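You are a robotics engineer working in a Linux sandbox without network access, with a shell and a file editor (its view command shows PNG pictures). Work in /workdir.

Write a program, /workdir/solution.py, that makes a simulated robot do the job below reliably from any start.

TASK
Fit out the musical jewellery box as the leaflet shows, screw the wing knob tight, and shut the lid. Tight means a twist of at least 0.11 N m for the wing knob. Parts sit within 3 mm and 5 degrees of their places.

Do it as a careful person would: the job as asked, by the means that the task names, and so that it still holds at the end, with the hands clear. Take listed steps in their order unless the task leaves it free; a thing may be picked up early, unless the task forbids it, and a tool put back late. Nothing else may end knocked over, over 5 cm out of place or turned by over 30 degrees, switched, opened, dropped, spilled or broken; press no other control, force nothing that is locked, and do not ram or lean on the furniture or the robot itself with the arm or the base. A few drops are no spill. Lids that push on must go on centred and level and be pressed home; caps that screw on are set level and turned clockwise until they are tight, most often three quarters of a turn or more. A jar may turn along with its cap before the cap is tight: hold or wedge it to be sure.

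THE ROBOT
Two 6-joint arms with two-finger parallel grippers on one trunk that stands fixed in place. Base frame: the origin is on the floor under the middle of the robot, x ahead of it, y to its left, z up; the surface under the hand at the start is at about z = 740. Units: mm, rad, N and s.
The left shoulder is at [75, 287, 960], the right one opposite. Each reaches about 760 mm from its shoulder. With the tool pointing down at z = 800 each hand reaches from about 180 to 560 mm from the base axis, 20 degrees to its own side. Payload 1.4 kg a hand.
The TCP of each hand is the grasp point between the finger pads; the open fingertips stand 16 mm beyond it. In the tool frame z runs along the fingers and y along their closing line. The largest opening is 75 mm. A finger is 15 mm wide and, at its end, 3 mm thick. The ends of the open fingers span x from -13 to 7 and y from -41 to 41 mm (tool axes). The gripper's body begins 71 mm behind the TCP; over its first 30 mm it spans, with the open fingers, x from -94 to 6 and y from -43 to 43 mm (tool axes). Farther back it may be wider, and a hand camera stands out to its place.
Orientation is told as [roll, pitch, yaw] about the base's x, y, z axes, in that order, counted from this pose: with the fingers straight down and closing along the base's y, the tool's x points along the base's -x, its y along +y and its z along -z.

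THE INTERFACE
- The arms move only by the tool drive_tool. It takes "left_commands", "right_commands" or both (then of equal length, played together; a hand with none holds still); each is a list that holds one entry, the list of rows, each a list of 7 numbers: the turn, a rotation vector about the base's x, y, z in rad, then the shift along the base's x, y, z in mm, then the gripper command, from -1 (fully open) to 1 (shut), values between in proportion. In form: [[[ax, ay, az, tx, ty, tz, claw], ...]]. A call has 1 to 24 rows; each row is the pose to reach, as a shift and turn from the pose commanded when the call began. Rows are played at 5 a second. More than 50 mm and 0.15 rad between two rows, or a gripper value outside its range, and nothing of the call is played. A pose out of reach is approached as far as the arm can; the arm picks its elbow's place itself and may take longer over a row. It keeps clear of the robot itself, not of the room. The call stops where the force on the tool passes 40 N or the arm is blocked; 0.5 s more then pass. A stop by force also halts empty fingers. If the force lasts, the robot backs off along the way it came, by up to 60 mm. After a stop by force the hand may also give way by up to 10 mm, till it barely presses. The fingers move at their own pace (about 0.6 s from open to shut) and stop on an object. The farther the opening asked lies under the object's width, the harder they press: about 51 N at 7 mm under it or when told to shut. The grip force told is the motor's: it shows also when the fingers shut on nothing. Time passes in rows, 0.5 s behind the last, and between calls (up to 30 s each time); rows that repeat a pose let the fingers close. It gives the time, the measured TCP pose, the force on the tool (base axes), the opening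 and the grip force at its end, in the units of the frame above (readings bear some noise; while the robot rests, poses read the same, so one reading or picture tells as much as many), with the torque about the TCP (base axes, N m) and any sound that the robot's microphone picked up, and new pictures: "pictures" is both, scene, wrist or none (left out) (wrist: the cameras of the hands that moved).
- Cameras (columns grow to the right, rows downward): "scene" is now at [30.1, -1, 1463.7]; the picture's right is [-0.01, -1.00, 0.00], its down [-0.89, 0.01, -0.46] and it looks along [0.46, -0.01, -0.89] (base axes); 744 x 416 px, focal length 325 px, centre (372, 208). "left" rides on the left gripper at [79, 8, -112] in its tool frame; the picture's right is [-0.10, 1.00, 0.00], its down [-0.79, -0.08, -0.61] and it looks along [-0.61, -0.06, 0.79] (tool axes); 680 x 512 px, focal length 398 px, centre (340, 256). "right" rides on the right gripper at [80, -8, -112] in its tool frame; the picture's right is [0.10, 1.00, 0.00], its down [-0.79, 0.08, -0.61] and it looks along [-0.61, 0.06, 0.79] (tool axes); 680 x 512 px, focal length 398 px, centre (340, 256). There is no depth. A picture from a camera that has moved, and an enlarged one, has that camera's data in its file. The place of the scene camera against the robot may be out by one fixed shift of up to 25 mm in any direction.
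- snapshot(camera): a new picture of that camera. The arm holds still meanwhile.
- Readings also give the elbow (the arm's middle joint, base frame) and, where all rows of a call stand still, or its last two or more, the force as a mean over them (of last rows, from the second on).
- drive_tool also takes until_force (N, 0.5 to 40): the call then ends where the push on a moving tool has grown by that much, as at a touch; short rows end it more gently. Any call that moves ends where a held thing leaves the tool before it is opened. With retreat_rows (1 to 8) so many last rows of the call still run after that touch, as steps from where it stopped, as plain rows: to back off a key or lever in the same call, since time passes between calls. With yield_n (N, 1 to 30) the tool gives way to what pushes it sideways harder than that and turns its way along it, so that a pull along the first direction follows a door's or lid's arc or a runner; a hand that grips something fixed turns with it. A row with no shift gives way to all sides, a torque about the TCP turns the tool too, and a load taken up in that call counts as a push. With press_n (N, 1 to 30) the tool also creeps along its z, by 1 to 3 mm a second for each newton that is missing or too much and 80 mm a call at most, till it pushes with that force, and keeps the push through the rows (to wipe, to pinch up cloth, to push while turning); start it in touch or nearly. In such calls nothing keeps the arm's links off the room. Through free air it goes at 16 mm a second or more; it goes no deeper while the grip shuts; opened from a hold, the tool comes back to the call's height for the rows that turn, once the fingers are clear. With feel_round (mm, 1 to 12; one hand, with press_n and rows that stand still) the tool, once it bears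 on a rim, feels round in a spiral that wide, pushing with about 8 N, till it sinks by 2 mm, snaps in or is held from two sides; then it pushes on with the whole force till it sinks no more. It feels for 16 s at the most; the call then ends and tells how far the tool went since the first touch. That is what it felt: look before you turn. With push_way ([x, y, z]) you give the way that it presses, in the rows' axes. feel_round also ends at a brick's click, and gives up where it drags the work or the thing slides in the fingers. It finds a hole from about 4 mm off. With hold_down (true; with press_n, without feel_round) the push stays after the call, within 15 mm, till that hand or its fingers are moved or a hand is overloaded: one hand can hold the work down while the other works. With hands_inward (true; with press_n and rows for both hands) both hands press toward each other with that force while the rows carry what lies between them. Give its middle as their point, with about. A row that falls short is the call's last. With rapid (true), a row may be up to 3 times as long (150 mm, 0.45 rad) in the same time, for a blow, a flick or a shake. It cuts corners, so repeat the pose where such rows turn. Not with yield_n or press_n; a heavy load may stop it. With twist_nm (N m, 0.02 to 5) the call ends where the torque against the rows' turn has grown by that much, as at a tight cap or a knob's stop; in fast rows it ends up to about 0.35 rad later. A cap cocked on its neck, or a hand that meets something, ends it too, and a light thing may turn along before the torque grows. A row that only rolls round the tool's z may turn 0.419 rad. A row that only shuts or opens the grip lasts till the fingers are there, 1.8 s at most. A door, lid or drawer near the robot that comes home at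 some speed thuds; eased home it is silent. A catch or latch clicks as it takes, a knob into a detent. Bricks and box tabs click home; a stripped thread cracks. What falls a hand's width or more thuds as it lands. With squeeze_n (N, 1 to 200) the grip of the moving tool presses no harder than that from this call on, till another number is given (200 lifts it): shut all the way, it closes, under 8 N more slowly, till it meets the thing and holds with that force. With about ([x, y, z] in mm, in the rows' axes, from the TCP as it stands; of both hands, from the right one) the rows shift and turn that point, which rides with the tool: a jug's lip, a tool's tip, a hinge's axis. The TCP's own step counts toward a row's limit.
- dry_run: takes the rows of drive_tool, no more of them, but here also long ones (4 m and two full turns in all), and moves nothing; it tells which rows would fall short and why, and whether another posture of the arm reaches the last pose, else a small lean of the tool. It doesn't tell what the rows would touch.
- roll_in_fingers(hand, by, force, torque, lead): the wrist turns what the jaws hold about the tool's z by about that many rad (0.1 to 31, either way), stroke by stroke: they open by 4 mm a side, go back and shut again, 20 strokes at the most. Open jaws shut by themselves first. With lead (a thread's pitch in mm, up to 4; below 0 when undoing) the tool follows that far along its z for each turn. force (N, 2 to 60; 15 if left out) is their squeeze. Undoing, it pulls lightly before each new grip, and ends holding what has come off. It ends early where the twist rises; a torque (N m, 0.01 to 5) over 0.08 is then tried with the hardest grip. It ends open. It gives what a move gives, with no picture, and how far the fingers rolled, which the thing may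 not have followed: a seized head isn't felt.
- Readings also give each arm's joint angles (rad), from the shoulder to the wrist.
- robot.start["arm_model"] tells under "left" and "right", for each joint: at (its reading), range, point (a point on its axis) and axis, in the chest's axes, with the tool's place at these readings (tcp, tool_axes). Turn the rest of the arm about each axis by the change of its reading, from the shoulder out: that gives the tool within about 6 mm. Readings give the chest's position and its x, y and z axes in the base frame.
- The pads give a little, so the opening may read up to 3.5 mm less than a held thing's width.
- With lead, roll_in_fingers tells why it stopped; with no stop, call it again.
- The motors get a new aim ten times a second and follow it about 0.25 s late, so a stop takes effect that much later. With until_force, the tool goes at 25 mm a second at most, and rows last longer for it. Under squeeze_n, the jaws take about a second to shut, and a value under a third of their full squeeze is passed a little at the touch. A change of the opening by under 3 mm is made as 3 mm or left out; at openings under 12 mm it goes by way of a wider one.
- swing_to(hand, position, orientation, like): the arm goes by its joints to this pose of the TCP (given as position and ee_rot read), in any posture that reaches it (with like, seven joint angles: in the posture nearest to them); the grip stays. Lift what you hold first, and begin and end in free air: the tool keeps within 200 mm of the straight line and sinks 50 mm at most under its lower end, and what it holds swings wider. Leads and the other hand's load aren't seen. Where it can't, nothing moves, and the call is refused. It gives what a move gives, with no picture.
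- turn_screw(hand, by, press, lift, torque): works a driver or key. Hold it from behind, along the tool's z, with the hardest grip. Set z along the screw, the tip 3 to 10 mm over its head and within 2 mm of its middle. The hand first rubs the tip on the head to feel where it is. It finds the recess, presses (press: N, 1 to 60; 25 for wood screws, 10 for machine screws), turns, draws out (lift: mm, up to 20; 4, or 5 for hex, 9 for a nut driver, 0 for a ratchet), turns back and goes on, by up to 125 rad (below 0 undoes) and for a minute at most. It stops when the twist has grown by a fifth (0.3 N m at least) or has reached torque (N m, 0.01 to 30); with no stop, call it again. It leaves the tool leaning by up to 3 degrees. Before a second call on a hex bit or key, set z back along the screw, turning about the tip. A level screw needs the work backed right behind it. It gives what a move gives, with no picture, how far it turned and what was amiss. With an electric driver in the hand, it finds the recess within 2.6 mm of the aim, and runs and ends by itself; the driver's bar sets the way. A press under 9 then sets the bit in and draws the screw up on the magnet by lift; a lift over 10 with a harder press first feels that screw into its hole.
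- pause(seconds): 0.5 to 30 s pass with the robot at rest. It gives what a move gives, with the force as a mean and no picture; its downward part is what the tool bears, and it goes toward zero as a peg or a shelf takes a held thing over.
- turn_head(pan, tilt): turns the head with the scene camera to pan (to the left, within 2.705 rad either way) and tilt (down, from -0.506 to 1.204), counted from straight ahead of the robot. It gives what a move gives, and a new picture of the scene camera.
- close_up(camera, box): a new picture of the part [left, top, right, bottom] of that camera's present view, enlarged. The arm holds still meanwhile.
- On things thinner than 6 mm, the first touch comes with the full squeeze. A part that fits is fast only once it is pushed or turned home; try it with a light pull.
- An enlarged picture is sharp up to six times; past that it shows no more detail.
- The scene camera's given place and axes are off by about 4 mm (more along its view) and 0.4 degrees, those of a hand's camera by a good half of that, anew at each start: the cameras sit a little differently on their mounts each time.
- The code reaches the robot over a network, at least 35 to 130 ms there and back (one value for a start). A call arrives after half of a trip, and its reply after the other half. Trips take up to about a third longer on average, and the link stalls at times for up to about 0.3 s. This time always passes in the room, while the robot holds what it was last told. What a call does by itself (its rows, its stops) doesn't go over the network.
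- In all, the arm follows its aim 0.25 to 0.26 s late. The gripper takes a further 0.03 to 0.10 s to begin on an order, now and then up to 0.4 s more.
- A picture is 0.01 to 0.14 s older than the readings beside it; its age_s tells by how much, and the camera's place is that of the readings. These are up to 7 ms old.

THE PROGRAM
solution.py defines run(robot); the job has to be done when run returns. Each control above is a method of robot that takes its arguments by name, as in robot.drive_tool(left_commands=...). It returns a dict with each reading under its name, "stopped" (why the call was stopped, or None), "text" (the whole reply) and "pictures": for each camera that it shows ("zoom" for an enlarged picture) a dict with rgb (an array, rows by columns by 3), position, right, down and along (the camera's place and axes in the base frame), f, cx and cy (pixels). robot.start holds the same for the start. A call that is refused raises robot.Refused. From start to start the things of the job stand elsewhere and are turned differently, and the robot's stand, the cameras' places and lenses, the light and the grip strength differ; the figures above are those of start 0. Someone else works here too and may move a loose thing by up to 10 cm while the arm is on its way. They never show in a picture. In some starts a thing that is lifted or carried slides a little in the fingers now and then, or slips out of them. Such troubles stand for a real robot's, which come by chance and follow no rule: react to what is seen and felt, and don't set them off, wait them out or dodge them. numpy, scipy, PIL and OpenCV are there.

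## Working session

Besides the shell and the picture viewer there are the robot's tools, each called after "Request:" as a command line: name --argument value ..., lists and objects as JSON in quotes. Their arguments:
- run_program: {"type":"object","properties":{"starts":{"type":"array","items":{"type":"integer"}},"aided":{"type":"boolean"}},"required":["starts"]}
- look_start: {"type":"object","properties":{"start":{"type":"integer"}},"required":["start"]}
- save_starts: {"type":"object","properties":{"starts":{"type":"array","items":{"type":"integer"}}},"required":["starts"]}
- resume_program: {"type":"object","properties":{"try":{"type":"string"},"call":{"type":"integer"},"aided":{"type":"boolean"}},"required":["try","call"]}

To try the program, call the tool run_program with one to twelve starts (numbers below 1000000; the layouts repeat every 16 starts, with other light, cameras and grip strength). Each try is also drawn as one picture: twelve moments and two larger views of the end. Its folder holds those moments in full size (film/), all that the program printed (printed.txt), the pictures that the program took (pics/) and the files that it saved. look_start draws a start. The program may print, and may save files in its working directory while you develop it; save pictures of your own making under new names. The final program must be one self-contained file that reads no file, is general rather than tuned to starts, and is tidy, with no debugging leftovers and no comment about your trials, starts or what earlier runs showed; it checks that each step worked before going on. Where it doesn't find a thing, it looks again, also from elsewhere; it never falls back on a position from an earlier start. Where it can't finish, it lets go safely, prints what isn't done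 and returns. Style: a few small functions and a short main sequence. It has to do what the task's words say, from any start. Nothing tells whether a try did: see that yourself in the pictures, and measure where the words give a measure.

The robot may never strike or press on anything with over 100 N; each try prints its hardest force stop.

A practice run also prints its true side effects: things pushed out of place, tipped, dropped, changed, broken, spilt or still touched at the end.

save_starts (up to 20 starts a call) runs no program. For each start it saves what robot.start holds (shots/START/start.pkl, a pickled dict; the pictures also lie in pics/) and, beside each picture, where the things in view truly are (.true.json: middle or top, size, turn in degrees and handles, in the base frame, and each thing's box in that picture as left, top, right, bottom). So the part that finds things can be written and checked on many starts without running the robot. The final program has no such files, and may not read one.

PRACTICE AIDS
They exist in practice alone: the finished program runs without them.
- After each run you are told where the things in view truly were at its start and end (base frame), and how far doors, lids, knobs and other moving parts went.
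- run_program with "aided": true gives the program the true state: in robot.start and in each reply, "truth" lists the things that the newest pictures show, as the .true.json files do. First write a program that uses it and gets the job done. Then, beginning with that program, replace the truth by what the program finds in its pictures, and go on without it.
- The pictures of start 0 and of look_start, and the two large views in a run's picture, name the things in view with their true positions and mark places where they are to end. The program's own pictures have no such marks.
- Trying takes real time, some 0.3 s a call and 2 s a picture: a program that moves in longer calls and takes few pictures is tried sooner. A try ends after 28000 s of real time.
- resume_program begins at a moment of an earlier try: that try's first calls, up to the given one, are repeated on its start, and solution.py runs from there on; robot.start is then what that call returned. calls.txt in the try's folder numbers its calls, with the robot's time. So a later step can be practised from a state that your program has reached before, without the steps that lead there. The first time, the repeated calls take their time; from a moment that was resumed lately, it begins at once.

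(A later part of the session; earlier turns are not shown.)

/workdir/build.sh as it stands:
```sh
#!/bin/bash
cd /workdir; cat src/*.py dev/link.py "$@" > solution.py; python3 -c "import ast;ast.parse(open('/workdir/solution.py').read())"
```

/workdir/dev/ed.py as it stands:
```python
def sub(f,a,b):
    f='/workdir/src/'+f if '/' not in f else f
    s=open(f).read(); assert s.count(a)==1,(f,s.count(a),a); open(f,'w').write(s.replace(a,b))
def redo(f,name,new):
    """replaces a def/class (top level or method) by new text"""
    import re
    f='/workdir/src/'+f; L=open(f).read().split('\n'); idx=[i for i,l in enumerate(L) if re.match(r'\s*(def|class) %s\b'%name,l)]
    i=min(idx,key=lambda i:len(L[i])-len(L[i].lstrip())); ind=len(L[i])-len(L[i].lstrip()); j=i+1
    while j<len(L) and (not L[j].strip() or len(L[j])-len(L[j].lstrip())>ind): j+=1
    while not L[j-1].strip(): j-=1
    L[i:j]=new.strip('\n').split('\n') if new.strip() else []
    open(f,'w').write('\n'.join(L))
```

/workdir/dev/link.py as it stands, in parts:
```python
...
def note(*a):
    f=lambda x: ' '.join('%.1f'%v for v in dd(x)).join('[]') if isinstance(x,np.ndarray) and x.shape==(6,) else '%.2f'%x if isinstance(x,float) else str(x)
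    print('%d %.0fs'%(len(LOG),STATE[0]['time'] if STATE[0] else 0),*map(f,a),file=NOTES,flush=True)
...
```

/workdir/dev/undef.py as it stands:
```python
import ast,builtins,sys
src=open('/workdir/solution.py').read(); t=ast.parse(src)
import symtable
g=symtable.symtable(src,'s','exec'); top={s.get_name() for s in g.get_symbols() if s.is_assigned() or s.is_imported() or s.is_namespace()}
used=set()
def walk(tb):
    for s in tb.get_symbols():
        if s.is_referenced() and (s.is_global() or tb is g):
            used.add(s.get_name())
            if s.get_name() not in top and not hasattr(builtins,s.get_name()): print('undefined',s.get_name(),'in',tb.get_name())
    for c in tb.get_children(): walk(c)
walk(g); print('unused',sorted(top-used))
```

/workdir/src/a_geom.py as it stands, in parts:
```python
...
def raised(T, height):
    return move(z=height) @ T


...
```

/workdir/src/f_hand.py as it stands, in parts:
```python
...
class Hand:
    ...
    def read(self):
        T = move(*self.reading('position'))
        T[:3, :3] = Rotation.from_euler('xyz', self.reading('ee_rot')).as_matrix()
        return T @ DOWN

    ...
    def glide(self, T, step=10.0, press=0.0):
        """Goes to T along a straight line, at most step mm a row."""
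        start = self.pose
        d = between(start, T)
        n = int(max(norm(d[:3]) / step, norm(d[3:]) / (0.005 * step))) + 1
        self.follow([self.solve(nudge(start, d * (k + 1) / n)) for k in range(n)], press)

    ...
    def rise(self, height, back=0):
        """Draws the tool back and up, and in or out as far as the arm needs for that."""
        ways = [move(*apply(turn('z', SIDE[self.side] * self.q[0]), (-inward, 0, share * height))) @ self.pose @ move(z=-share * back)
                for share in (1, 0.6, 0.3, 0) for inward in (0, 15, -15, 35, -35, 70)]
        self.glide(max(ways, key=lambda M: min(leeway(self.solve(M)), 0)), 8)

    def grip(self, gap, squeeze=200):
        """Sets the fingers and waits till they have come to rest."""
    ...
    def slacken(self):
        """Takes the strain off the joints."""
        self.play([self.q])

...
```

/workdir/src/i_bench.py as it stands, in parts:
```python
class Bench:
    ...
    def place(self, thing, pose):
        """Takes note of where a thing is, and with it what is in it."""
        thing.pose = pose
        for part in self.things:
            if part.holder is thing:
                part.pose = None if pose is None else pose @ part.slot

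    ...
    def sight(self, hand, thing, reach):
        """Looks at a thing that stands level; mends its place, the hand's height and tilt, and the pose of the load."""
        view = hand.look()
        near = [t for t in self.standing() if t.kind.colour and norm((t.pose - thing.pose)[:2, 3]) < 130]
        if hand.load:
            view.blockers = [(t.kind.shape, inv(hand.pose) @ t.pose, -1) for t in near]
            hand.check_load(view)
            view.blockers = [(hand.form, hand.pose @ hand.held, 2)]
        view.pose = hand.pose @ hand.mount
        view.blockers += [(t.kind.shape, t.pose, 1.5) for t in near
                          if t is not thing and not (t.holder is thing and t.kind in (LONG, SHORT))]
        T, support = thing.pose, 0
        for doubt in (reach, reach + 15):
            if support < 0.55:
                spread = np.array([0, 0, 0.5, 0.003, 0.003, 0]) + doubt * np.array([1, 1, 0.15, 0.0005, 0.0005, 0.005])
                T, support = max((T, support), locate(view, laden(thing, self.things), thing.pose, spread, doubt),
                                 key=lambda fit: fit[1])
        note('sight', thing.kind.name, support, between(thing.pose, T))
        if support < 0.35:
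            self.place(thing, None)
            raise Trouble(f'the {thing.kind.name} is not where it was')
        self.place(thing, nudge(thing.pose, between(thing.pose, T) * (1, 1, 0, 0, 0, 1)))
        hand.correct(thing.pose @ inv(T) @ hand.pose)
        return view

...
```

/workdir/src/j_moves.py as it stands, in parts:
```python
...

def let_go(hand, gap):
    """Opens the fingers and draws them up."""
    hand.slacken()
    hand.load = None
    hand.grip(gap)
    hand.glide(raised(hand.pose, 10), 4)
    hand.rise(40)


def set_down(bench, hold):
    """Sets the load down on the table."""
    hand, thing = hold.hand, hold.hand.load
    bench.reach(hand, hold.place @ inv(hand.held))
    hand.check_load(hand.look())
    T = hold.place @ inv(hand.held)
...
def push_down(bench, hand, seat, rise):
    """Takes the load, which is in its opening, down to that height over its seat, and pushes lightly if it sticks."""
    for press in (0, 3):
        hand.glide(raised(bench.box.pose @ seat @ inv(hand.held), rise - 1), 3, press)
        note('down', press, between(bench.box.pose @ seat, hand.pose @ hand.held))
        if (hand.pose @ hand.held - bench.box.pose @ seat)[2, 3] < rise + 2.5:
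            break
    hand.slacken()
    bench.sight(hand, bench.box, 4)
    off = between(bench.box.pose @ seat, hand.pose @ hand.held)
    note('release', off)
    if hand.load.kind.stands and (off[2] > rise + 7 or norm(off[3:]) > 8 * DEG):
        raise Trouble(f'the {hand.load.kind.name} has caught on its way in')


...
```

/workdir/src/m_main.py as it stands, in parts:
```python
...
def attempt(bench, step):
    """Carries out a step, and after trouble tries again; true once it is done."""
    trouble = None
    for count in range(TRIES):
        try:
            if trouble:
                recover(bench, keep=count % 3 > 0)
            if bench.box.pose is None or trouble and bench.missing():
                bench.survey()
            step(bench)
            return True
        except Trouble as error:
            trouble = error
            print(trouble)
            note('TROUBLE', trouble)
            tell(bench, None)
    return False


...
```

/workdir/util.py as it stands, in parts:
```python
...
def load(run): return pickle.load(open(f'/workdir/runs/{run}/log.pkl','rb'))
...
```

```bash
cd /workdir; python3 - <<'E'
import glob,re,numpy as np
S=[];I={}
for f in sorted(glob.glob('runs/0[34]*/notes.txt')):
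    for l in open(f):
        m=re.match(r'(\d+) \S+ (sight|inspect) (.*?) (\d\.\d\d) ',l)
        if m: I.setdefault((m[2],m[3]),[]).append((float(m[4]),f[5:16],m[1]))
for k,v in sorted(I.items()):
    v.sort(); print(k,len(v),'med',v[len(v)//2][0],v[:5])
E
cat src/g_find.py src/h_plan.py
```

```text
('inspect', 'cover') 9 med 0.8 [(0.74, '030_start2/', '295'), (0.75, '042_start43', '352'), (0.76, '030_start9/', '344'), (0.79, '039_start27', '412'), (0.8, '042_start43', '340')]
('inspect', 'earring pad') 7 med 0.77 [(0.72, '030_start1/', '683'), (0.73, '045_start52', '442'), (0.77, '030_start2/', '754'), (0.77, '045_start59', '506'), (0.79, '045_start63', '378')]
('inspect', 'long divider') 16 med 0.81 [(0.67, '030_start7/', '68'), (0.69, '030_start9/', '66'), (0.71, '030_start2/', '67'), (0.77, '039_start20', '98'), (0.77, '042_start38', '85')]
('inspect', 'movement') 11 med 0.62 [(0.56, '039_start20', '257'), (0.58, '030_start2/', '207'), (0.6, '039_start27', '310'), (0.62, '031_start9/', '151'), (0.62, '042_start43', '290')]
('inspect', 'pillow') 14 med 0.89 [(0.45, '030_start2/', '934'), (0.51, '045_start52', '588'), (0.71, '045_start54', '616'), (0.8, '045_start59', '547'), (0.82, '030_start7/', '781')]
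('inspect', 'ring roll') 23 med 0.75 [(0.56, '045_start54', '366'), (0.65, '030_start2/', '606'), (0.65, '045_start63', '204'), (0.69, '043_start43', '419'), (0.7, '030_start2/', '720')]
('inspect', 'short divider') 31 med 0.83 [(0.28, '031_start9/', '78'), (0.6, '030_start2/', '106'), (0.62, '031_start9/', '49'), (0.63, '030_start2/', '146'), (0.68, '030_start9/', '135')]
('inspect', 'wing knob') 65 med 0.57 [(0.12, '030_start9/', '1928'), (0.13, '030_start9/', '1037'), (0.14, '030_start9/', '1629'), (0.14, '030_start9/', '741'), (0.14, '039_start20', '394')]
('sight', 'box') 601 med 0.69 [(0.19, '030_start7/', '900'), (0.3, '030_start2/', '1004'), (0.33, '039_start20', '688'), (0.35, '039_start22', '255'), (0.37, '045_start52', '588')]
('sight', 'cover') 30 med 0.81 [(0.63, '030_start2/', '214'), (0.69, '030_start2/', '216'), (0.7, '042_start47', '237'), (0.72, '039_start31', '325'), (0.76, '039_start31', '327')]
('sight', 'earring pad') 16 med 0.76 [(0.47, '045_start52', '336'), (0.63, '045_start52', '334'), (0.72, '045_start52', '412'), (0.73, '030_start2/', '727'), (0.73, '045_start52', '414')]
('sight', 'long divider') 16 med 0.62 [(0.52, '045_start59', '34'), (0.55, '039_start27', '34'), (0.56, '039_start31', '29'), (0.59, '042_start43', '34'), (0.59, '042_start47', '29')]
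('sight', 'movement') 32 med 0.63 [(0.52, '039_start20', '218'), (0.54, '039_start27', '268'), (0.54, '042_start43', '258'), (0.55, '039_start20', '216'), (0.55, '039_start27', '266')]
('sight', 'pillow') 34 med 0.77 [(0.65, '045_start54', '543'), (0.66, '045_start63', '426'), (0.68, '030_start2/', '761'), (0.7, '045_start59', '516'), (0.71, '030_start2/', '810')]
('sight', 'rack') 48 med 0.64 [(0.48, '039_start31', '83'), (0.53, '030_start7/', '73'), (0.56, '045_start59', '70'), (0.57, '030_start7/', '114'), (0.58, '042_start43', '88')]
('sight', 'ring roll') 64 med 0.88 [(0.08, '030_start2/', '563'), (0.29, '043_start43', '338'), (0.67, '045_start54', '442'), (0.69, '045_start54', '327'), (0.78, '045_start54', '398')]
('sight', 'short divider') 32 med 0.69 [(0.49, '039_start31', '85'), (0.58, '042_start43', '132'), (0.58, '045_start59', '72'), (0.59, '030_start9/', '142'), (0.61, '039_start27', '193')]
('sight', 'wing knob') 35 med 0.59 [(0.05, '030_start7/', '282'), (0.38, '030_start2/', '345'), (0.43, '030_start2/', '347'), (0.51, '030_start2/', '300'), (0.52, '030_start1/', '234')]


# ---------------------------------------------------------------- finding things on the table

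AREA = (130, 870, -700, 500)  # the part of the table that is searched: least and greatest x and y
SCALE = 1.25  # pixels to the mm in a plan


def plan_of(views, rise=0.0):
    """Joins views from one spot into a picture that looks straight down; unseen pixels are masked."""
    x0, x1, y0, y1 = AREA
    eye, size = views[0].eye + (0, 0, rise), (int((y1 - y0) * SCALE), int((x1 - x0) * SCALE))
    picture = dict(rgb=np.zeros((*size[::-1], 3), np.uint8), f=SCALE * (eye[2] - TABLE), position=eye,
                   cx=SCALE * (y1 - eye[1]), cy=SCALE * (x1 - eye[0]),
                   right=(0, -1, 0), down=(-1, 0, 0), along=(0, 0, -1))
    ground = View(picture).on_level(np.mgrid[:size[0], :size[1]].T, TABLE)
    seen = np.zeros(len(ground), bool)
    for view in views:
        uv = view.project(ground - (0, 0, rise)).astype(np.float32)
        new = view.shows(ground - (0, 0, rise), 0) & ~seen
        warped = cv2.remap(view.rgb, uv.reshape(*size[::-1], 2), None, cv2.INTER_CUBIC)
        picture['rgb'].reshape(-1, 3)[new] = warped.reshape(-1, 3)[new]
        seen |= new
    plan = View(picture)
    plan.mask = seen.reshape(size[::-1])
    return plan


def hues(plan):
    """Masks of the pixels that have each colour of the kit, judged against the grey of the table around them."""
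    light = plan.tone.mean(-1)
    slope = np.hypot(*np.gradient(cv2.GaussianBlur(light, (0, 0), 0.7)))
    detail = slope > max(0.02, 4.5 * np.median(slope[plan.mask]))
    plain = plan.mask & ~ndimage.maximum_filter(detail, 9) & (np.ptp(plan.tone, axis=2) < 0.3) & (light > 4.2)
    usual = np.median(plan.tone[plain], axis=0)
    plain &= abs(light - usual.mean()) < 0.35
    weight = cv2.blur(plain.astype(np.float32), (251, 251))[..., None] + 0.05
    d = plan.tone - usual - cv2.blur((plan.tone - usual) * plain[..., None], (251, 251)) / weight
    light, red, yellow = d.mean(-1), d[..., 0] - d[..., 1], d[..., 1] - d[..., 2]
    found = dict(burgundy=(red > 0.45) & (yellow < 0.1), walnut=(red > 0.25) & (light < -0.25) & (yellow < 0.7),
                 cream=(light > 0.1) & (red < 0.13) & (yellow > 0.04) & (yellow < 0.3),
                 black=(light < -0.6) & (abs(red) < 0.2) & (abs(yellow) < 0.3),
                 brass=(yellow > np.clip(2 * red, 0.28, 0.65)) | ((light > 0.35) & (red > 0.06) & (yellow > 0.14)),
                 wood=(abs(light) < 0.6) & (red > 0.1) & (red < 0.35) & (yellow > 0.18) & (yellow < 0.6),
                 bare=plain, steel=detail & ndimage.minimum_filter((abs(red) < 0.12) & (abs(yellow) < 0.15), 9))
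    return {name: mask & plan.mask for name, mask in found.items()}


def seeds(mask, width, share, count):
    """The middles of the patches, about that many mm wide, that hold at least that share of the mask."""
    size = int(width * SCALE / 3)
    dense = cv2.resize(mask.astype(np.float32), None, fx=1 / 3, fy=1 / 3, interpolation=cv2.INTER_AREA)
    dense = cv2.GaussianBlur(dense, (0, 0), size / 3)
    peaks = np.argwhere((dense == ndimage.maximum_filter(dense, size)) & (dense > 0.6 * share))
    return [3 * p[::-1] + 1 for p in sorted(peaks, key=lambda p: -dense[tuple(p)])[:count]]


def sightings(plan, colour, kind, shape, rests, doubt=2.0):
    """The poses in which the plan shows this shape, best first, each with its merit; doubt is that of the height."""
    found = []
    for rest in rests:
        corners = apply(rest, shape.corners)
        middle = (corners.min(0) + corners.max(0)) / 2
        lying = move(*-middle[:2]) @ rest
        centred = Shape([apply(lying, s) for s in shape.solids], max(1.0, shape.radius / 25), shape.crease)
        grain = max(0.9, centred.radius / 28)
        turns = np.arange(0, 180 if kind.twofold and rest[2, 2] > 0.9 else 360, 2.2 * grain / centred.radius / DEG) * DEG
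        reaches = (round(2.5 * grain + 2), round(1.5 * grain + 2), round(grain + 2), 3, 2)
        for pixel in seeds(colour, kind.patch, kind.share, int(3 + 300 / kind.patch)):
            x, y, _ = plan.on_level(pixel, TABLE + middle[2])[0]
            fits = [refine([plan], centred, T, (8, 8, doubt, 0.01, 0.01, 0.1), reaches)[:2]
                    for T in slide_onto(plan, centred, flat(x, y, 0), 0.6 * max(centred.radius, kind.patch), turns,
                                        grain, 5)]
            for T, support in sorted(fits, key=lambda fit: -fit[1])[:1]:
                shown = len(outline(plan, centred, T)[0]) / len(centred.edges(apply(inv(T), plan.eye)))
                inside = plan.silhouette(centred, T) & plan.mask
                if shown > 0.35 and colour[inside].mean() > kind.share:
                    found.append((support * shown ** 0.2, flat(*T[:2, 3], heading(T), T[2, 3]) @ lying))
    return sorted(found, key=lambda item: -item[0])


def leaflet_behind(plan, box):
    """The pose of the leaflet's foot, which stands across the table beyond the box."""
    foot, x = Shape([LEAFLET.corners * (1, 0.3, 0.3)], step=5), apply(box, OPEN_BOX.corners)[:, 0].max()
    guesses = slide_onto(plan, foot, flat(x + 50, box[1, 3], 0), 150, np.arange(-105, -74, 2.5) * DEG, 4, 20)
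    fits = [refine([plan], foot, T, (8, 8, 1, 0.003, 0.003, 0.1))[:2] for T in guesses if T[0, 3] > x - 10]
    return max(fits, key=lambda fit: fit[1], default=[flat(x + 20, box[1, 3], -np.pi / 2)])[0]


def scene_views(link):
    """Enlarged views from the head that tile the table."""
    whole = View(link.call('turn_head', pan=0, tilt=1.0)['pictures']['scene'])
    uv = whole.project(np.array([(x, y, TABLE) for x in (AREA[0] + 40, AREA[1]) for y in AREA[2:]]))
    low, high = np.maximum(uv.min(0), 0), np.minimum(uv.max(0), whole.size)
    counts = np.ceil((high - low) / (whole.size * whole.f / 1200 - 2)).astype(int)
    cell = ((high - low) / counts / whole.size).max() * whole.size + 2
    corners = product(*(np.linspace(a, b, n) for a, b, n in zip(low, high - cell, counts)))
    return [View(link.call('close_up', camera='scene', box=[*corner, *(corner + cell)])['pictures']['zoom'])
            for corner in corners]


def head_view(link, points):
    """An enlarged view from the head that takes in these points."""
    whole = View(link.call('turn_head', pan=0, tilt=1.0)['pictures']['scene'])
    uv = whole.project(points)
    cell = min(1, ((np.ptp(uv, axis=0) + 40) / whole.size).max()) * whole.size
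    corner = np.clip((uv.min(0) + uv.max(0) - cell) / 2, 0, whole.size - cell)
    return View(link.call('close_up', camera='scene', box=[*corner, *(corner + cell)])['pictures']['zoom'])


def scene_plan(views, rise):
    """The plan of the table from the head's views, raised by that much, without the robot's dark stand."""
    plan = plan_of(views, rise)
    dark = (plan.tone[:, int(150 * SCALE):int(850 * SCALE)].mean(-1) < 4.3).mean(1) > 0.8
    dark[:int((AREA[1] - 270) * SCALE)] = False
    if dark.any():
        plan.mask[dark.argmax() - 3:, :int((AREA[3] + 510) * SCALE)] = False
    return plan


def ways_to_lie(shape):
    """The poses of a shape on each face of its convex hull, but its top, that it can come to rest on."""
    hull, rests = ConvexHull(shape.corners), []
    faces, numbers = np.unique(hull.equations.round(3), axis=0, return_inverse=True)
    a, b, c = shape.corners[hull.simplices].swapaxes(0, 1)
    areas = np.bincount(numbers, np.linalg.norm(np.cross(b - a, c - a), axis=1))
    for face in faces[(areas > 0.3 * areas.max()) & (faces[:, 2] < 0.5)]:
        rests.append(move(z=-face[3]))
        rests[-1][:3, :3] = Rotation.align_vectors([0, 0, -1], face[:3])[0].as_matrix()
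    return rests


def borne(T, things):
    """Whether the cover at T is as high as it has to be there: on the pegs of the rest, or else on the table."""
    return all((abs(apply(inv(rest.pose), T[:3, 3])[:2]) < (65, 30)).all() == (T[2, 3] > TABLE + 9)
               for rest in things if rest.kind is PARTS_REST and rest.pose is not None)


def find(plan, things):
    """Gives a pose to each thing without one that the plan shows; holders come before what lies on them."""
    colours, taken = hues(plan), np.zeros(plan.mask.shape, bool)
    for thing in sorted(things, key=lambda thing: thing.pose is None):
        kind = thing.kind
        if thing.pose is None and thing.holder and thing.holder.pose is not None:
            thing.pose = thing.holder.pose @ thing.slot
        if thing.pose is None and kind is LEAFLET_KIND and things[0].pose is not None:
            thing.pose = leaflet_behind(plan, things[0].pose)
        if thing.pose is None and not thing.holder and kind.colour:
            shape = laden(thing, things)
            rests = [*kind.rests, *(ways_to_lie(shape) if thing.fallen else [])]
            found = sightings(plan, colours[kind.colour] & ~taken, kind, shape, rests)
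            thing.pose = next((T for merit, T in found if merit > kind.merit and (kind is not PLATE or borne(T, things))), None)
            for merit, T in found[:3]:
                if merit > 0.6 * kind.merit and all(norm((T - M)[:2, 3]) > 30 for M in thing.glimpses):
                    thing.glimpses += (T,)
        if thing.pose is not None and kind is not PARTS_REST:
            taken |= ndimage.maximum_filter(plan.silhouette(kind.shape, thing.pose), 5 if kind.colour == 'wood' else 11)
    return colours['bare'] | taken


def known_ground(plan, known, things):
    """Points of the table, among the things on it, with nothing unknown around them."""
    room = ndimage.distance_transform_edt(ndimage.binary_closing(known, iterations=8)) / SCALE
    points = np.array(list(product(range(260, 520, 20), range(-460, 420, 20))), float)
    hull = ConvexHull(np.vstack([apply(thing.pose, thing.kind.shape.corners)[:, :2] for thing in things])).equations
    col, row = plan.project(np.c_[points, np.full(len(points), TABLE)]).astype(int).T
    return points[(room[row, col] > 45) & ((points @ hull[:, :2].T + hull[:, 2]).max(1) < -15)]


# ---------------------------------------------------------------- planning

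LIFT = 70.0  # how high things are raised to be carried


def tilt(T):
    """The angle between the tool and straight down."""
    return np.arccos(np.clip(-T[2, 2], -1, 1))


def bearing(hand, T):
    """The direction in which T lies from the hand's shoulder."""
    return np.arctan2(T[1, 3] + 300 * SIDE[hand.side], T[0, 3] - 60)


def clearance(T, gap, obstacles):
    """About how near the gripper at T comes to the obstacles, up to 12 mm; none if it meets the table."""
    hand = gripper(round(gap))
    least = 12 if apply(T, hand.corners)[:, 2].min() > TABLE + 0.5 else 0
    for shape, pose in obstacles:
        M = inv(pose) @ T
        if np.hypot(*apply(M, hand.corners)[:, :2].T).min() < shape.radius + 70:
            least = min(least, shape.distance(apply(M, hand.points)), hand.distance(apply(inv(M), shape.points)))
    return least


def effort(hand, T, heights=(0, LIFT)):
    """How awkward it is for the hand to work at these heights over T; infinite where it can't."""
    room = min(leeway(hand.solve(raised(T, height))) for height in heights)
    return (0.1 / room) ** 2 + (tilt(T) / 0.6) ** 2 if room > (0.015 if hand.load else 0.05) else np.inf


def skeleton(hand, poses):
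    """Balls along the arm, the camera and the fingers, as rows of place and radius, with the tool at these poses."""
    chains = np.array([np.c_[[*(frame[:3, 3] for frame in links(hand.side, hand.solve(T))[:3]),
                              *apply(T, [(80, 0, -115), (-44, 0, -100), (0, 0, 0)])], (55, 55, 55, 50, 50, 25)] for T in poses])
    return np.linspace(chains[:, :-1], chains[:, 1:], 5)[1:].reshape(-1, 4)


def route(hand, T, obstacles):
    """A path of joint angles to T that keeps up and, by bowing in, clear of the obstacles."""
    corners = gripper(round(hand.gap)).corners
    if hand.load:
        corners = np.vstack([corners, apply(hand.held, hand.load.kind.shape.corners)])
    start, goal = hand.q, hand.solve(T)
    floor = min(TABLE + LIFT + 10, *(apply(M, corners)[:, 2].min() for M in (hand.pose, T)))
    n = int(max(np.abs(goal - start) / (0.075, 0.07, 0.07, 0.1, 0.1, 0.11))) + 3
    shares = [0.6 * t + 0.4 * t * t * (3 - 2 * t) for t in np.arange(1, n + 1) / n]
    for inward, upward in ((0, 0), (0, 40), (50, 0), (-50, 40), (110, 20), (-100, 90), (170, 60)):
        path = []
        for share in shares:
            q, bow = start + (goal - start) * share, np.sin(np.pi * share)
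            M = hand.place(q)
            M = move(*apply(turn('z', SIDE[hand.side] * q[0]), (-inward * bow, 0, upward * bow))) @ M
            path.append(np.clip(hand.solve(raised(M, max(0, floor - apply(M, corners)[:, 2].min()))), LOW, HIGH))
        if all(clearance(hand.place(q), hand.gap, obstacles) > min(10, 40 * (1 - share), 40 * share) - 1
               for q, share in zip(path, shares)):
            return path
    raise Trouble(f'there is no free way for the {hand.side} hand')
```

```bash
cd /workdir; python3 - <<'E'
exec(open('/workdir/dev/ed.py').read())
redo('j_moves.py','let_go','''def let_go(hand, gap):
    """Opens the fingers and draws them up; fingers that are hemmed in give way and come up a little first."""
    hand.slacken()
    hand.load = None
    for _ in range(4):
        hand.grip(gap)
        if hand.gap > gap - 4:
            break
        note('hemmed', hand.gap, gap)
        hand.grip(hand.gap - 5)
        hand.glide(raised(hand.pose, 7), 3)
    hand.glide(raised(hand.pose, 10), 4)
    hand.rise(40)
''')
sub('j_moves.py',"[2, 3] < rise + 2.5:","[2, 3] < max(rise + 2.5, hand.load.kind.drop):")
sub('m_main.py',"""        except Trouble as error:
            trouble = error
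            print(trouble)
            note('TROUBLE', trouble)
""","""        except Exception as error:
            trouble = error
            print(trouble)
            note('TROUBLE', trouble if isinstance(trouble, Trouble) else __import__('traceback').format_exc())
""")
sub('i_bench.py',"if support < 0.35:\n            self.place(thing, None)","if support < (0.45 if thing is self.box else 0.35):\n            self.place(thing, None)")
E
grep -h "sight box 0\.[34]" runs/0[34]*/notes.txt | head -30; ./build.sh; python3 dev/undef.py
```

```text
1004 1726s sight box 0.30 [40.8 23.1 1.5 0.2 -0.2 -3.8]
688 1100s sight box 0.33 [-2.6 6.4 -0.6 0.0 0.4 2.4]
255 319s sight box 0.35 [-1.5 -9.3 13.3 0.3 0.5 1.1]
588 1016s sight box 0.37 [-8.9 -9.8 5.2 -3.0 0.4 0.5]
596 1071s sight box 0.40 [7.0 -46.0 -2.7 0.4 -0.3 0.4]
undefined BLOB in run
undefined FIRST in run
unused ['TAG', 'TRUTH', 'run', 'sys', 'time']
```

Request:
run_program --starts '[64,65,67,69,72,77]' --aided true

```text
start 64: the program ran to its end; ended at 1767 s after 908 calls; force stops 0; side effects: none; picture: runs/046_start64/film.png
truly, at the start (base frame, mm): jewellery box middle [440.0, -55.0, 757.0], turned -90.0 degrees; long divider middle [332.0, 202.0, 761.0], turned 15.0 degrees; short divider middle [344.0, 158.0, 761.0], turned 15.0 degrees; short divider middle [355.0, 115.0, 761.0], turned 15.0 degrees; music movement middle [434.0, -292.0, 757.0], turned 152.0 degrees; movement cover middle [355.0, 349.0, 756.0], turned -22.0 degrees; ring roll middle [604.0, -331.0, 757.0], turned -26.0 degrees; ring roll middle [295.0, -402.0, 757.0], turned -42.0 degrees; ring roll middle [615.0, -398.0, 757.0], turned -105.0 degrees; watch pillow middle [287.0, -101.0, 757.0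], turned -46.0 degrees; watch pillow middle [425.0, -212.0, 757.0], turned 14.0 degrees; earring pad middle [579.0, -244.0, 755.0], turned -44.0 degrees; wing knob middle [509.0, 225.0, 746.0], turned 23.0 degrees; divider rack middle [344.0, 158.0, 748.0], turned -75.0 degrees; parts rest middle [378.0, 339.0, 747.0], turned -22.0 degrees; jewellery box glass lid middle [575.0, -55.0, 753.0], turned to 180.0 degrees (shut 0.0, open 180.0)
truly, at the end (base frame, mm): jewellery box middle [438.0, -56.0, 757.0], turned -90.0 degrees; long divider middle [437.0, -56.0, 759.0], turned -90.0 degrees; short divider middle [438.0, -21.0, 759.0], turned 0.0 degrees; short divider middle [437.0, -91.0, 759.0], turned 0.0 degrees; music movement middle [450.0, -294.0, 764.0], turned -101.0 degrees; movement cover middle [463.0, -297.0, 766.0], turned -106.0 degrees; ring roll middle [604.0, -331.0, 757.0], turned -26.0 degrees; ring roll middle [295.0, -402.0, 757.0], turned -42.0 degrees; ring roll middle [615.0, -398.0, 757.0], turned -105.0 degrees; watch pillow middle [287.0, -101.0, 757.0], turned -46.0 degrees; watch pillow middle [482.0, -220.0, 757.0], turned 15.0 degrees; earring pad middle [579.0, -244.0, 755.0], turned -44.0 degrees; card drawer middle [388.0, 504.0, 755.0], turned -87.0 degrees; card drawer middle [388.0, 615.0, 755.0], turned -94.0 degrees; parts rest middle [378.0, 339.0, 747.0], turned -22.0 degrees; brooch pad middle [520.0, 505.0, 751.0], turned -87.0 degrees
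truly, parts that move: jewellery box glass lid turns from 0 (shut) to 180 (open) degrees: 180 at the start, 180 to 180 on the way, 180 at the end
the fingers missed the wing knob
the wing knob does not go in
the wing knob does not go in
no hand can move the wing knob
no hand can move the wing knob
the wing knob is not where it was
left: ['screw on the wing knob', 'fit the ring roll', 'fit the ring roll', 'fit the ring roll', 'fit the earring pad', 'fit the pillow', 'fit the pillow', 'shut the lid', 'put the box back']

start 65: the program ran to its end; ended at 1659 s after 979 calls; force stops 1, the hardest at 40 N; side effects: none; picture: runs/046_start65/film.png
truly, at the start (base frame, mm): jewellery box middle [396.0, -146.0, 757.0], turned -88.0 degrees; long divider middle [308.0, 95.0, 761.0], turned 4.0 degrees; short divider middle [311.0, 50.0, 761.0], turned 4.0 degrees; short divider middle [314.0, 5.0, 761.0], turned 4.0 degrees; music movement middle [377.0, -442.0, 757.0], turned 125.0 degrees; movement cover middle [295.0, 251.0, 756.0], turned 24.0 degrees; ring roll middle [254.0, -191.0, 757.0], turned -143.0 degrees; ring roll middle [243.0, -56.0, 757.0], turned 59.0 degrees; ring roll middle [198.0, -496.0, 757.0], turned -44.0 degrees; watch pillow middle [405.0, -341.0, 757.0], turned 46.0 degrees; watch pillow middle [251.0, -401.0, 757.0], turned 40.0 degrees; earring pad middle [512.0, -415.0, 755.0], turned -5.0 degrees; wing knob middle [515.0, 143.0, 746.0], turned -45.0 degrees; divider rack middle [311.0, 50.0, 748.0], turned -86.0 degrees; parts rest middle [318.0, 261.0, 747.0], turned 24.0 degrees; jewellery box glass lid middle [530.0, -141.0, 753.0], turned to 180.0 degrees (shut 0.0, open 180.0)
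truly, at the end (base frame, mm): jewellery box middle [492.0, -186.0, 757.0], turned -152.0 degrees; long divider middle [492.0, -186.0, 759.0], turned 28.0 degrees; short divider middle [523.0, -170.0, 773.0], turned -62.0 degrees; short divider middle [461.0, -202.0, 759.0], turned -62.0 degrees; music movement middle [506.0, -212.0, 763.0], turned -152.0 degrees; movement cover middle [507.0, -212.0, 771.0], turned -151.0 degrees; ring roll middle [559.0, -116.0, 763.0], turned -152.0 degrees; ring roll middle [521.0, -136.0, 775.0], turned 28.0 degrees; ring roll middle [541.0, -128.0, 777.0], turned 28.0 degrees; watch pillow middle [569.0, -181.0, 763.0], turned 28.0 degrees; watch pillow middle [444.0, -247.0, 763.0], turned 28.0 degrees; earring pad middle [415.0, -191.0, 761.0], turned -152.0 degrees; wing knob middle [509.0, -219.0, 787.0], turned -8.0 degrees; card drawer middle [338.0, 565.0, 755.0], turned -94.0 degrees; card drawer middle [338.0, 454.0, 755.0], turned -87.0 degrees; ring pad middle [470.0, 565.0, 751.0], turned -93.0 degrees
truly, parts that move: jewellery box glass lid turns from 0 (shut) to 180 (open) degrees: 180 at the start, 13.4 to 180 on the way, 139 at the end
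the ring roll has caught on its way in
a move was cut short: stopped in row 8 (left hand): the force on the tool passed its limit at 40 N (the readings are from after the stop); the commanded pose is now the measured one
the lid is not to be seen
the lid is not to be seen
the lid is not to be seen
the lid is not to be seen
the lid is not to be seen
left: ['shut the lid', 'put the box back']

start 67: the program ran to its end; ended at 643 s after 337 calls; force stops 0; side effects: none; picture: runs/046_start67/film.png
truly, at the start (base frame, mm): jewellery box middle [352.0, -190.0, 757.0], turned -87.0 degrees; long divider middle [472.0, 79.0, 761.0], turned 3.0 degrees; short divider middle [475.0, 34.0, 761.0], turned 3.0 degrees; short divider middle [477.0, -11.0, 761.0], turned 3.0 degrees; music movement middle [436.0, -489.0, 757.0], turned 10.0 degrees; movement cover middle [418.0, 152.0, 756.0], turned 1.0 degrees; ring roll middle [621.0, -441.0, 757.0], turned 99.0 degrees; ring roll middle [313.0, -488.0, 757.0], turned -127.0 degrees; ring roll middle [580.0, -539.0, 757.0], turned -83.0 degrees; watch pillow middle [525.0, -370.0, 757.0], turned -136.0 degrees; watch pillow middle [311.0, -383.0, 757.0], turned -133.0 degrees; earring pad middle [379.0, -578.0, 755.0], turned 140.0 degrees; wing knob middle [323.0, 96.0, 746.0], turned -159.0 degrees; divider rack middle [475.0, 34.0, 748.0], turned -87.0 degrees; parts rest middle [443.0, 152.0, 747.0], turned 1.0 degrees; jewellery box glass lid middle [486.0, -183.0, 753.0], turned to 180.0 degrees (shut 0.0, open 180.0)
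truly, at the end (base frame, mm): jewellery box middle [352.0, -190.0, 757.0], turned -87.0 degrees; long divider middle [352.0, -190.0, 759.0], turned 93.0 degrees; short divider middle [350.0, -156.0, 759.0], turned 3.0 degrees; short divider middle [354.0, -226.0, 759.0], turned 3.0 degrees; music movement middle [381.0, -189.0, 763.0], turned -87.0 degrees; movement cover middle [346.0, 133.0, 742.0], turned -173.0 degrees; ring roll middle [621.0, -441.0, 757.0], turned 99.0 degrees; ring roll middle [313.0, -488.0, 757.0], turned -127.0 degrees; ring roll middle [580.0, -539.0, 757.0], turned -83.0 degrees; watch pillow middle [525.0, -370.0, 757.0], turned -136.0 degrees; watch pillow middle [311.0, -383.0, 757.0], turned -133.0 degrees; earring pad middle [379.0, -578.0, 755.0], turned 140.0 degrees; wing knob middle [309.0, 93.0, 746.0], turned -117.0 degrees; card drawer middle [338.0, 465.0, 755.0], turned -94.0 degrees; card drawer middle [338.0, 354.0, 755.0], turned -87.0 degrees; drawer chest case middle [443.0, 635.0, 785.0], turned -90.0 degrees
truly, parts that move: jewellery box glass lid turns from 0 (shut) to 180 (open) degrees: 180 at the start, 180 to 180 on the way, 180 at the end
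a move was cut short: stopped in row 8 (right hand): the held thing left the tool; the commanded pose is now the measured one
no hand can move the cover
no hand can move the cover
no hand can move the cover
a move was cut short: stopped in row 6 (left hand): the held thing left the tool; the commanded pose is now the measured one
the fingers missed the cover
the fingers missed the cover
left: ['fit the cover', 'screw on the wing knob', 'fit the ring roll', 'fit the ring roll', 'fit the ring roll', 'fit the earring pad', 'fit the pillow', 'fit the pillow', 'shut the lid', 'put the box back']

start 69: the program ran to its end; ended at 1552 s after 937 calls; force stops 0; side effects: none; picture: runs/046_start69/film.png
truly, at the start (base frame, mm): jewellery box middle [362.0, -155.0, 757.0], turned -80.0 degrees; long divider middle [279.0, 104.0, 761.0], turned -24.0 degrees; short divider middle [260.0, 63.0, 761.0], turned -24.0 degrees; short divider middle [242.0, 22.0, 761.0], turned -24.0 degrees; music movement middle [203.0, -537.0, 757.0], turned -107.0 degrees; movement cover middle [227.0, 229.0, 756.0], turned -2.0 degrees; ring roll middle [311.0, -351.0, 757.0], turned 53.0 degrees; ring roll middle [277.0, -488.0, 757.0], turned 50.0 degrees; ring roll middle [182.0, -360.0, 757.0], turned 114.0 degrees; watch pillow middle [407.0, -359.0, 757.0], turned 96.0 degrees; watch pillow middle [192.0, -282.0, 757.0], turned -106.0 degrees; earring pad middle [389.0, -470.0, 755.0], turned 57.0 degrees; wing knob middle [419.0, 143.0, 746.0], turned -164.0 degrees; divider rack middle [260.0, 63.0, 748.0], turned -114.0 degrees; parts rest middle [252.0, 228.0, 747.0], turned -2.0 degrees; jewellery box glass lid middle [495.0, -131.0, 753.0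], turned to 180.0 degrees (shut 0.0, open 180.0)
truly, at the end (base frame, mm): jewellery box middle [358.0, -157.0, 757.0], turned -79.0 degrees; long divider middle [358.0, -156.0, 759.0], turned -79.0 degrees; short divider middle [352.0, -122.0, 759.0], turned -169.0 degrees; short divider middle [365.0, -191.0, 759.0], turned 11.0 degrees; music movement middle [387.0, -150.0, 763.0], turned -80.0 degrees; movement cover middle [388.0, -150.0, 771.0], turned -79.0 degrees; ring roll middle [311.0, -73.0, 763.0], turned 101.0 degrees; ring roll middle [277.0, -488.0, 757.0], turned 50.0 degrees; ring roll middle [182.0, -360.0, 757.0], turned 114.0 degrees; watch pillow middle [407.0, -359.0, 757.0], turned 96.0 degrees; watch pillow middle [192.0, -282.0, 757.0], turned -106.0 degrees; earring pad middle [389.0, -470.0, 755.0], turned 57.0 degrees; wing knob middle [395.0, -149.0, 787.0], turned 63.0 degrees; card drawer middle [288.0, 515.0, 755.0], turned -94.0 degrees; card drawer middle [288.0, 404.0, 755.0], turned -87.0 degrees; ring pad middle [420.0, 515.0, 751.0], turned -93.0 degrees
truly, parts that move: jewellery box glass lid turns from 0 (shut) to 180 (open) degrees: 180 at the start, 180 to 180 on the way, 180 at the end
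a move was cut short: row 1 (row 1: the arm would meet the robot's body; short by 9.0 mm and 0.0 rad)
a move was cut short: row 1 (row 1: the arm would meet the robot's body; short by 3.0 mm and 0.0 rad)
a move was cut short: row 6 (row 6: the arm would meet the robot's body; short by 4.0 mm and 0.0 rad)
the fingers missed the wing knob
the fingers missed the wing knob
the fingers missed the wing knob
the ring roll is not where it was
a move was cut short: row 15 (row 15: the arm would meet the robot's body; short by 6.0 mm and 0.035 rad)
a move was cut short: row 4 (row 4: the arm would meet the robot's body; short by 4.0 mm and 0.0 rad)
a move was cut short: row 4 (row 4: the arm would meet the robot's body; short by 4.0 mm and 0.0 rad)
a move was cut short: row 5 (row 5: the arm would meet the robot's body; short by 9.0 mm and 0.0 rad)
a move was cut short: row 5 (row 5: the arm would meet the robot's body; short by 10.0 mm and 0.0 rad)
a move was cut short: row 5 (row 5: the arm would meet the robot's body; short by 11.0 mm and 0.0 rad)
left: ['fit the ring roll', 'fit the ring roll', 'fit the earring pad', 'fit the pillow', 'fit the pillow', 'shut the lid', 'put the box back']

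start 72: the program ran to its end; ended at 1795 s after 716 calls; force stops 0; side effects: none; picture: runs/046_start72/film.png
truly, at the start (base frame, mm): jewellery box middle [273.0, -66.0, 757.0], turned -70.0 degrees; long divider middle [348.0, 232.0, 761.0], turned -7.0 degrees; short divider middle [343.0, 187.0, 761.0], turned -7.0 degrees; short divider middle [337.0, 142.0, 761.0], turned -7.0 degrees; music movement middle [205.0, -253.0, 757.0], turned 28.0 degrees; movement cover middle [289.0, 324.0, 756.0], turned 6.0 degrees; ring roll middle [498.0, 77.0, 757.0], turned -176.0 degrees; ring roll middle [431.0, -335.0, 757.0], turned -79.0 degrees; ring roll middle [345.0, -269.0, 757.0], turned -59.0 degrees; watch pillow middle [450.0, -223.0, 757.0], turned -45.0 degrees; watch pillow middle [516.0, -389.0, 757.0], turned 9.0 degrees; earring pad middle [198.0, -435.0, 755.0], turned -61.0 degrees; wing knob middle [197.0, 132.0, 746.0], turned 12.0 degrees; divider rack middle [343.0, 187.0, 748.0], turned -97.0 degrees; jewellery box glass lid middle [399.0, -21.0, 753.0], turned to 180.0 degrees (shut 0.0, open 180.0); parts rest middle [314.0, 326.0, 747.0], turned 6.0 degrees
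truly, at the end (base frame, mm): jewellery box middle [273.0, -67.0, 757.0], turned -70.0 degrees; long divider middle [273.0, -68.0, 759.0], turned -70.0 degrees; short divider middle [260.0, -34.0, 759.0], turned 20.0 degrees; short divider middle [284.0, -101.0, 759.0], turned -160.0 degrees; movement cover middle [299.0, -56.0, 771.0], turned -70.0 degrees; ring roll middle [498.0, 77.0, 757.0], turned -176.0 degrees; ring roll middle [436.0, -359.0, 750.0], turned 101.0 degrees; ring roll middle [345.0, -269.0, 757.0], turned -59.0 degrees; watch pillow middle [450.0, -223.0, 757.0], turned -45.0 degrees; watch pillow middle [516.0, -389.0, 757.0], turned 9.0 degrees; earring pad middle [198.0, -435.0, 755.0], turned -61.0 degrees; wing knob middle [406.0, -303.0, 746.0], turned 146.0 degrees; card drawer middle [288.0, 504.0, 755.0], turned -87.0 degrees; card drawer middle [288.0, 615.0, 755.0], turned -94.0 degrees; brooch pad middle [420.0, 505.0, 751.0], turned -87.0 degrees; parts rest middle [314.0, 326.0, 747.0], turned 6.0 degrees
truly, parts that move: jewellery box glass lid turns from 0 (shut) to 180 (open) degrees: 180 at the start, 180 to 180 on the way, 180 at the end
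no wing knob is to be seen
no wing knob is to be seen
no wing knob is to be seen
no hand can move the wing knob
a move was cut short: row 1 (row 1: the arm would meet the robot's body; short by 10.0 mm and 0.052 rad)
a move was cut short: stopped in row 5 (left hand): the arm was blocked (arm near the robot's body); the commanded pose is now the measured one
a move was cut short: row 2 (row 2: the arm would meet the robot's body; short by 8.0 mm and 0.0 rad)
a move was cut short: row 1 (row 1: the arm would meet the robot's body; short by 12.0 mm and 0.017 rad)
a move was cut short: row 1 (row 1: the arm would meet the robot's body; short by 9.0 mm and 0.017 rad)
the wing knob is not to be seen in the left hand
left: ['screw on the wing knob', 'fit the ring roll', 'fit the ring roll', 'fit the ring roll', 'fit the earring pad', 'fit the pillow', 'fit the pillow', 'shut the lid', 'put the box back']

start 77: the program ran to its end; ended at 1426 s after 935 calls; force stops 0; side effects: none; picture: runs/046_start77/film.png
truly, at the start (base frame, mm): jewellery box middle [300.0, -145.0, 757.0], turned -90.0 degrees; long divider middle [292.0, 110.0, 761.0], turned 10.0 degrees; short divider middle [300.0, 66.0, 761.0], turned 10.0 degrees; short divider middle [308.0, 22.0, 761.0], turned 10.0 degrees; music movement middle [216.0, -541.0, 757.0], turned 65.0 degrees; movement cover middle [316.0, 247.0, 756.0], turned 5.0 degrees; ring roll middle [452.0, -344.0, 757.0], turned -64.0 degrees; ring roll middle [336.0, -351.0, 757.0], turned -5.0 degrees; ring roll middle [347.0, -455.0, 757.0], turned 105.0 degrees; watch pillow middle [201.0, -346.0, 757.0], turned 70.0 degrees; watch pillow middle [441.0, -466.0, 757.0], turned -73.0 degrees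; earring pad middle [566.0, -395.0, 755.0], turned 4.0 degrees; wing knob middle [470.0, 222.0, 746.0], turned -11.0 degrees; divider rack middle [300.0, 66.0, 748.0], turned -80.0 degrees; jewellery box glass lid middle [435.0, -144.0, 753.0], turned to 180.0 degrees (shut 0.0, open 180.0); parts rest middle [341.0, 249.0, 747.0], turned 5.0 degrees
truly, at the end (base frame, mm): jewellery box middle [302.0, -149.0, 757.0], turned -89.0 degrees; long divider middle [303.0, -149.0, 759.0], turned 91.0 degrees; short divider middle [302.0, -114.0, 773.0], turned 0.0 degrees; short divider middle [303.0, -185.0, 773.0], turned 0.0 degrees; music movement middle [331.0, -149.0, 763.0], turned -89.0 degrees; movement cover middle [399.0, 153.0, 742.0], turned 150.0 degrees; ring roll middle [452.0, -344.0, 757.0], turned -64.0 degrees; ring roll middle [336.0, -351.0, 757.0], turned -5.0 degrees; ring roll middle [347.0, -455.0, 757.0], turned 105.0 degrees; watch pillow middle [201.0, -346.0, 757.0], turned 70.0 degrees; watch pillow middle [441.0, -466.0, 757.0], turned -73.0 degrees; earring pad middle [566.0, -395.0, 755.0], turned 4.0 degrees; wing knob middle [470.0, 222.0, 746.0], turned -11.0 degrees; card drawer middle [288.0, 515.0, 755.0], turned -94.0 degrees; card drawer middle [288.0, 404.0, 755.0], turned -87.0 degrees; ring pad middle [420.0, 515.0, 751.0], turned -93.0 degrees
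truly, parts that move: jewellery box glass lid turns from 0 (shut) to 180 (open) degrees: 180 at the start, 180 to 180 on the way, 180 at the end
the cover does not go in
the cover does not go in
the cover does not go in
no hand can move the cover
no hand can move the cover
no hand can move the cover
left: ['fit the cover', 'screw on the wing knob', 'fit the ring roll', 'fit the ring roll', 'fit the ring roll', 'fit the earring pad', 'fit the pillow', 'fit the pillow', 'shut the lid', 'put the box back']
```

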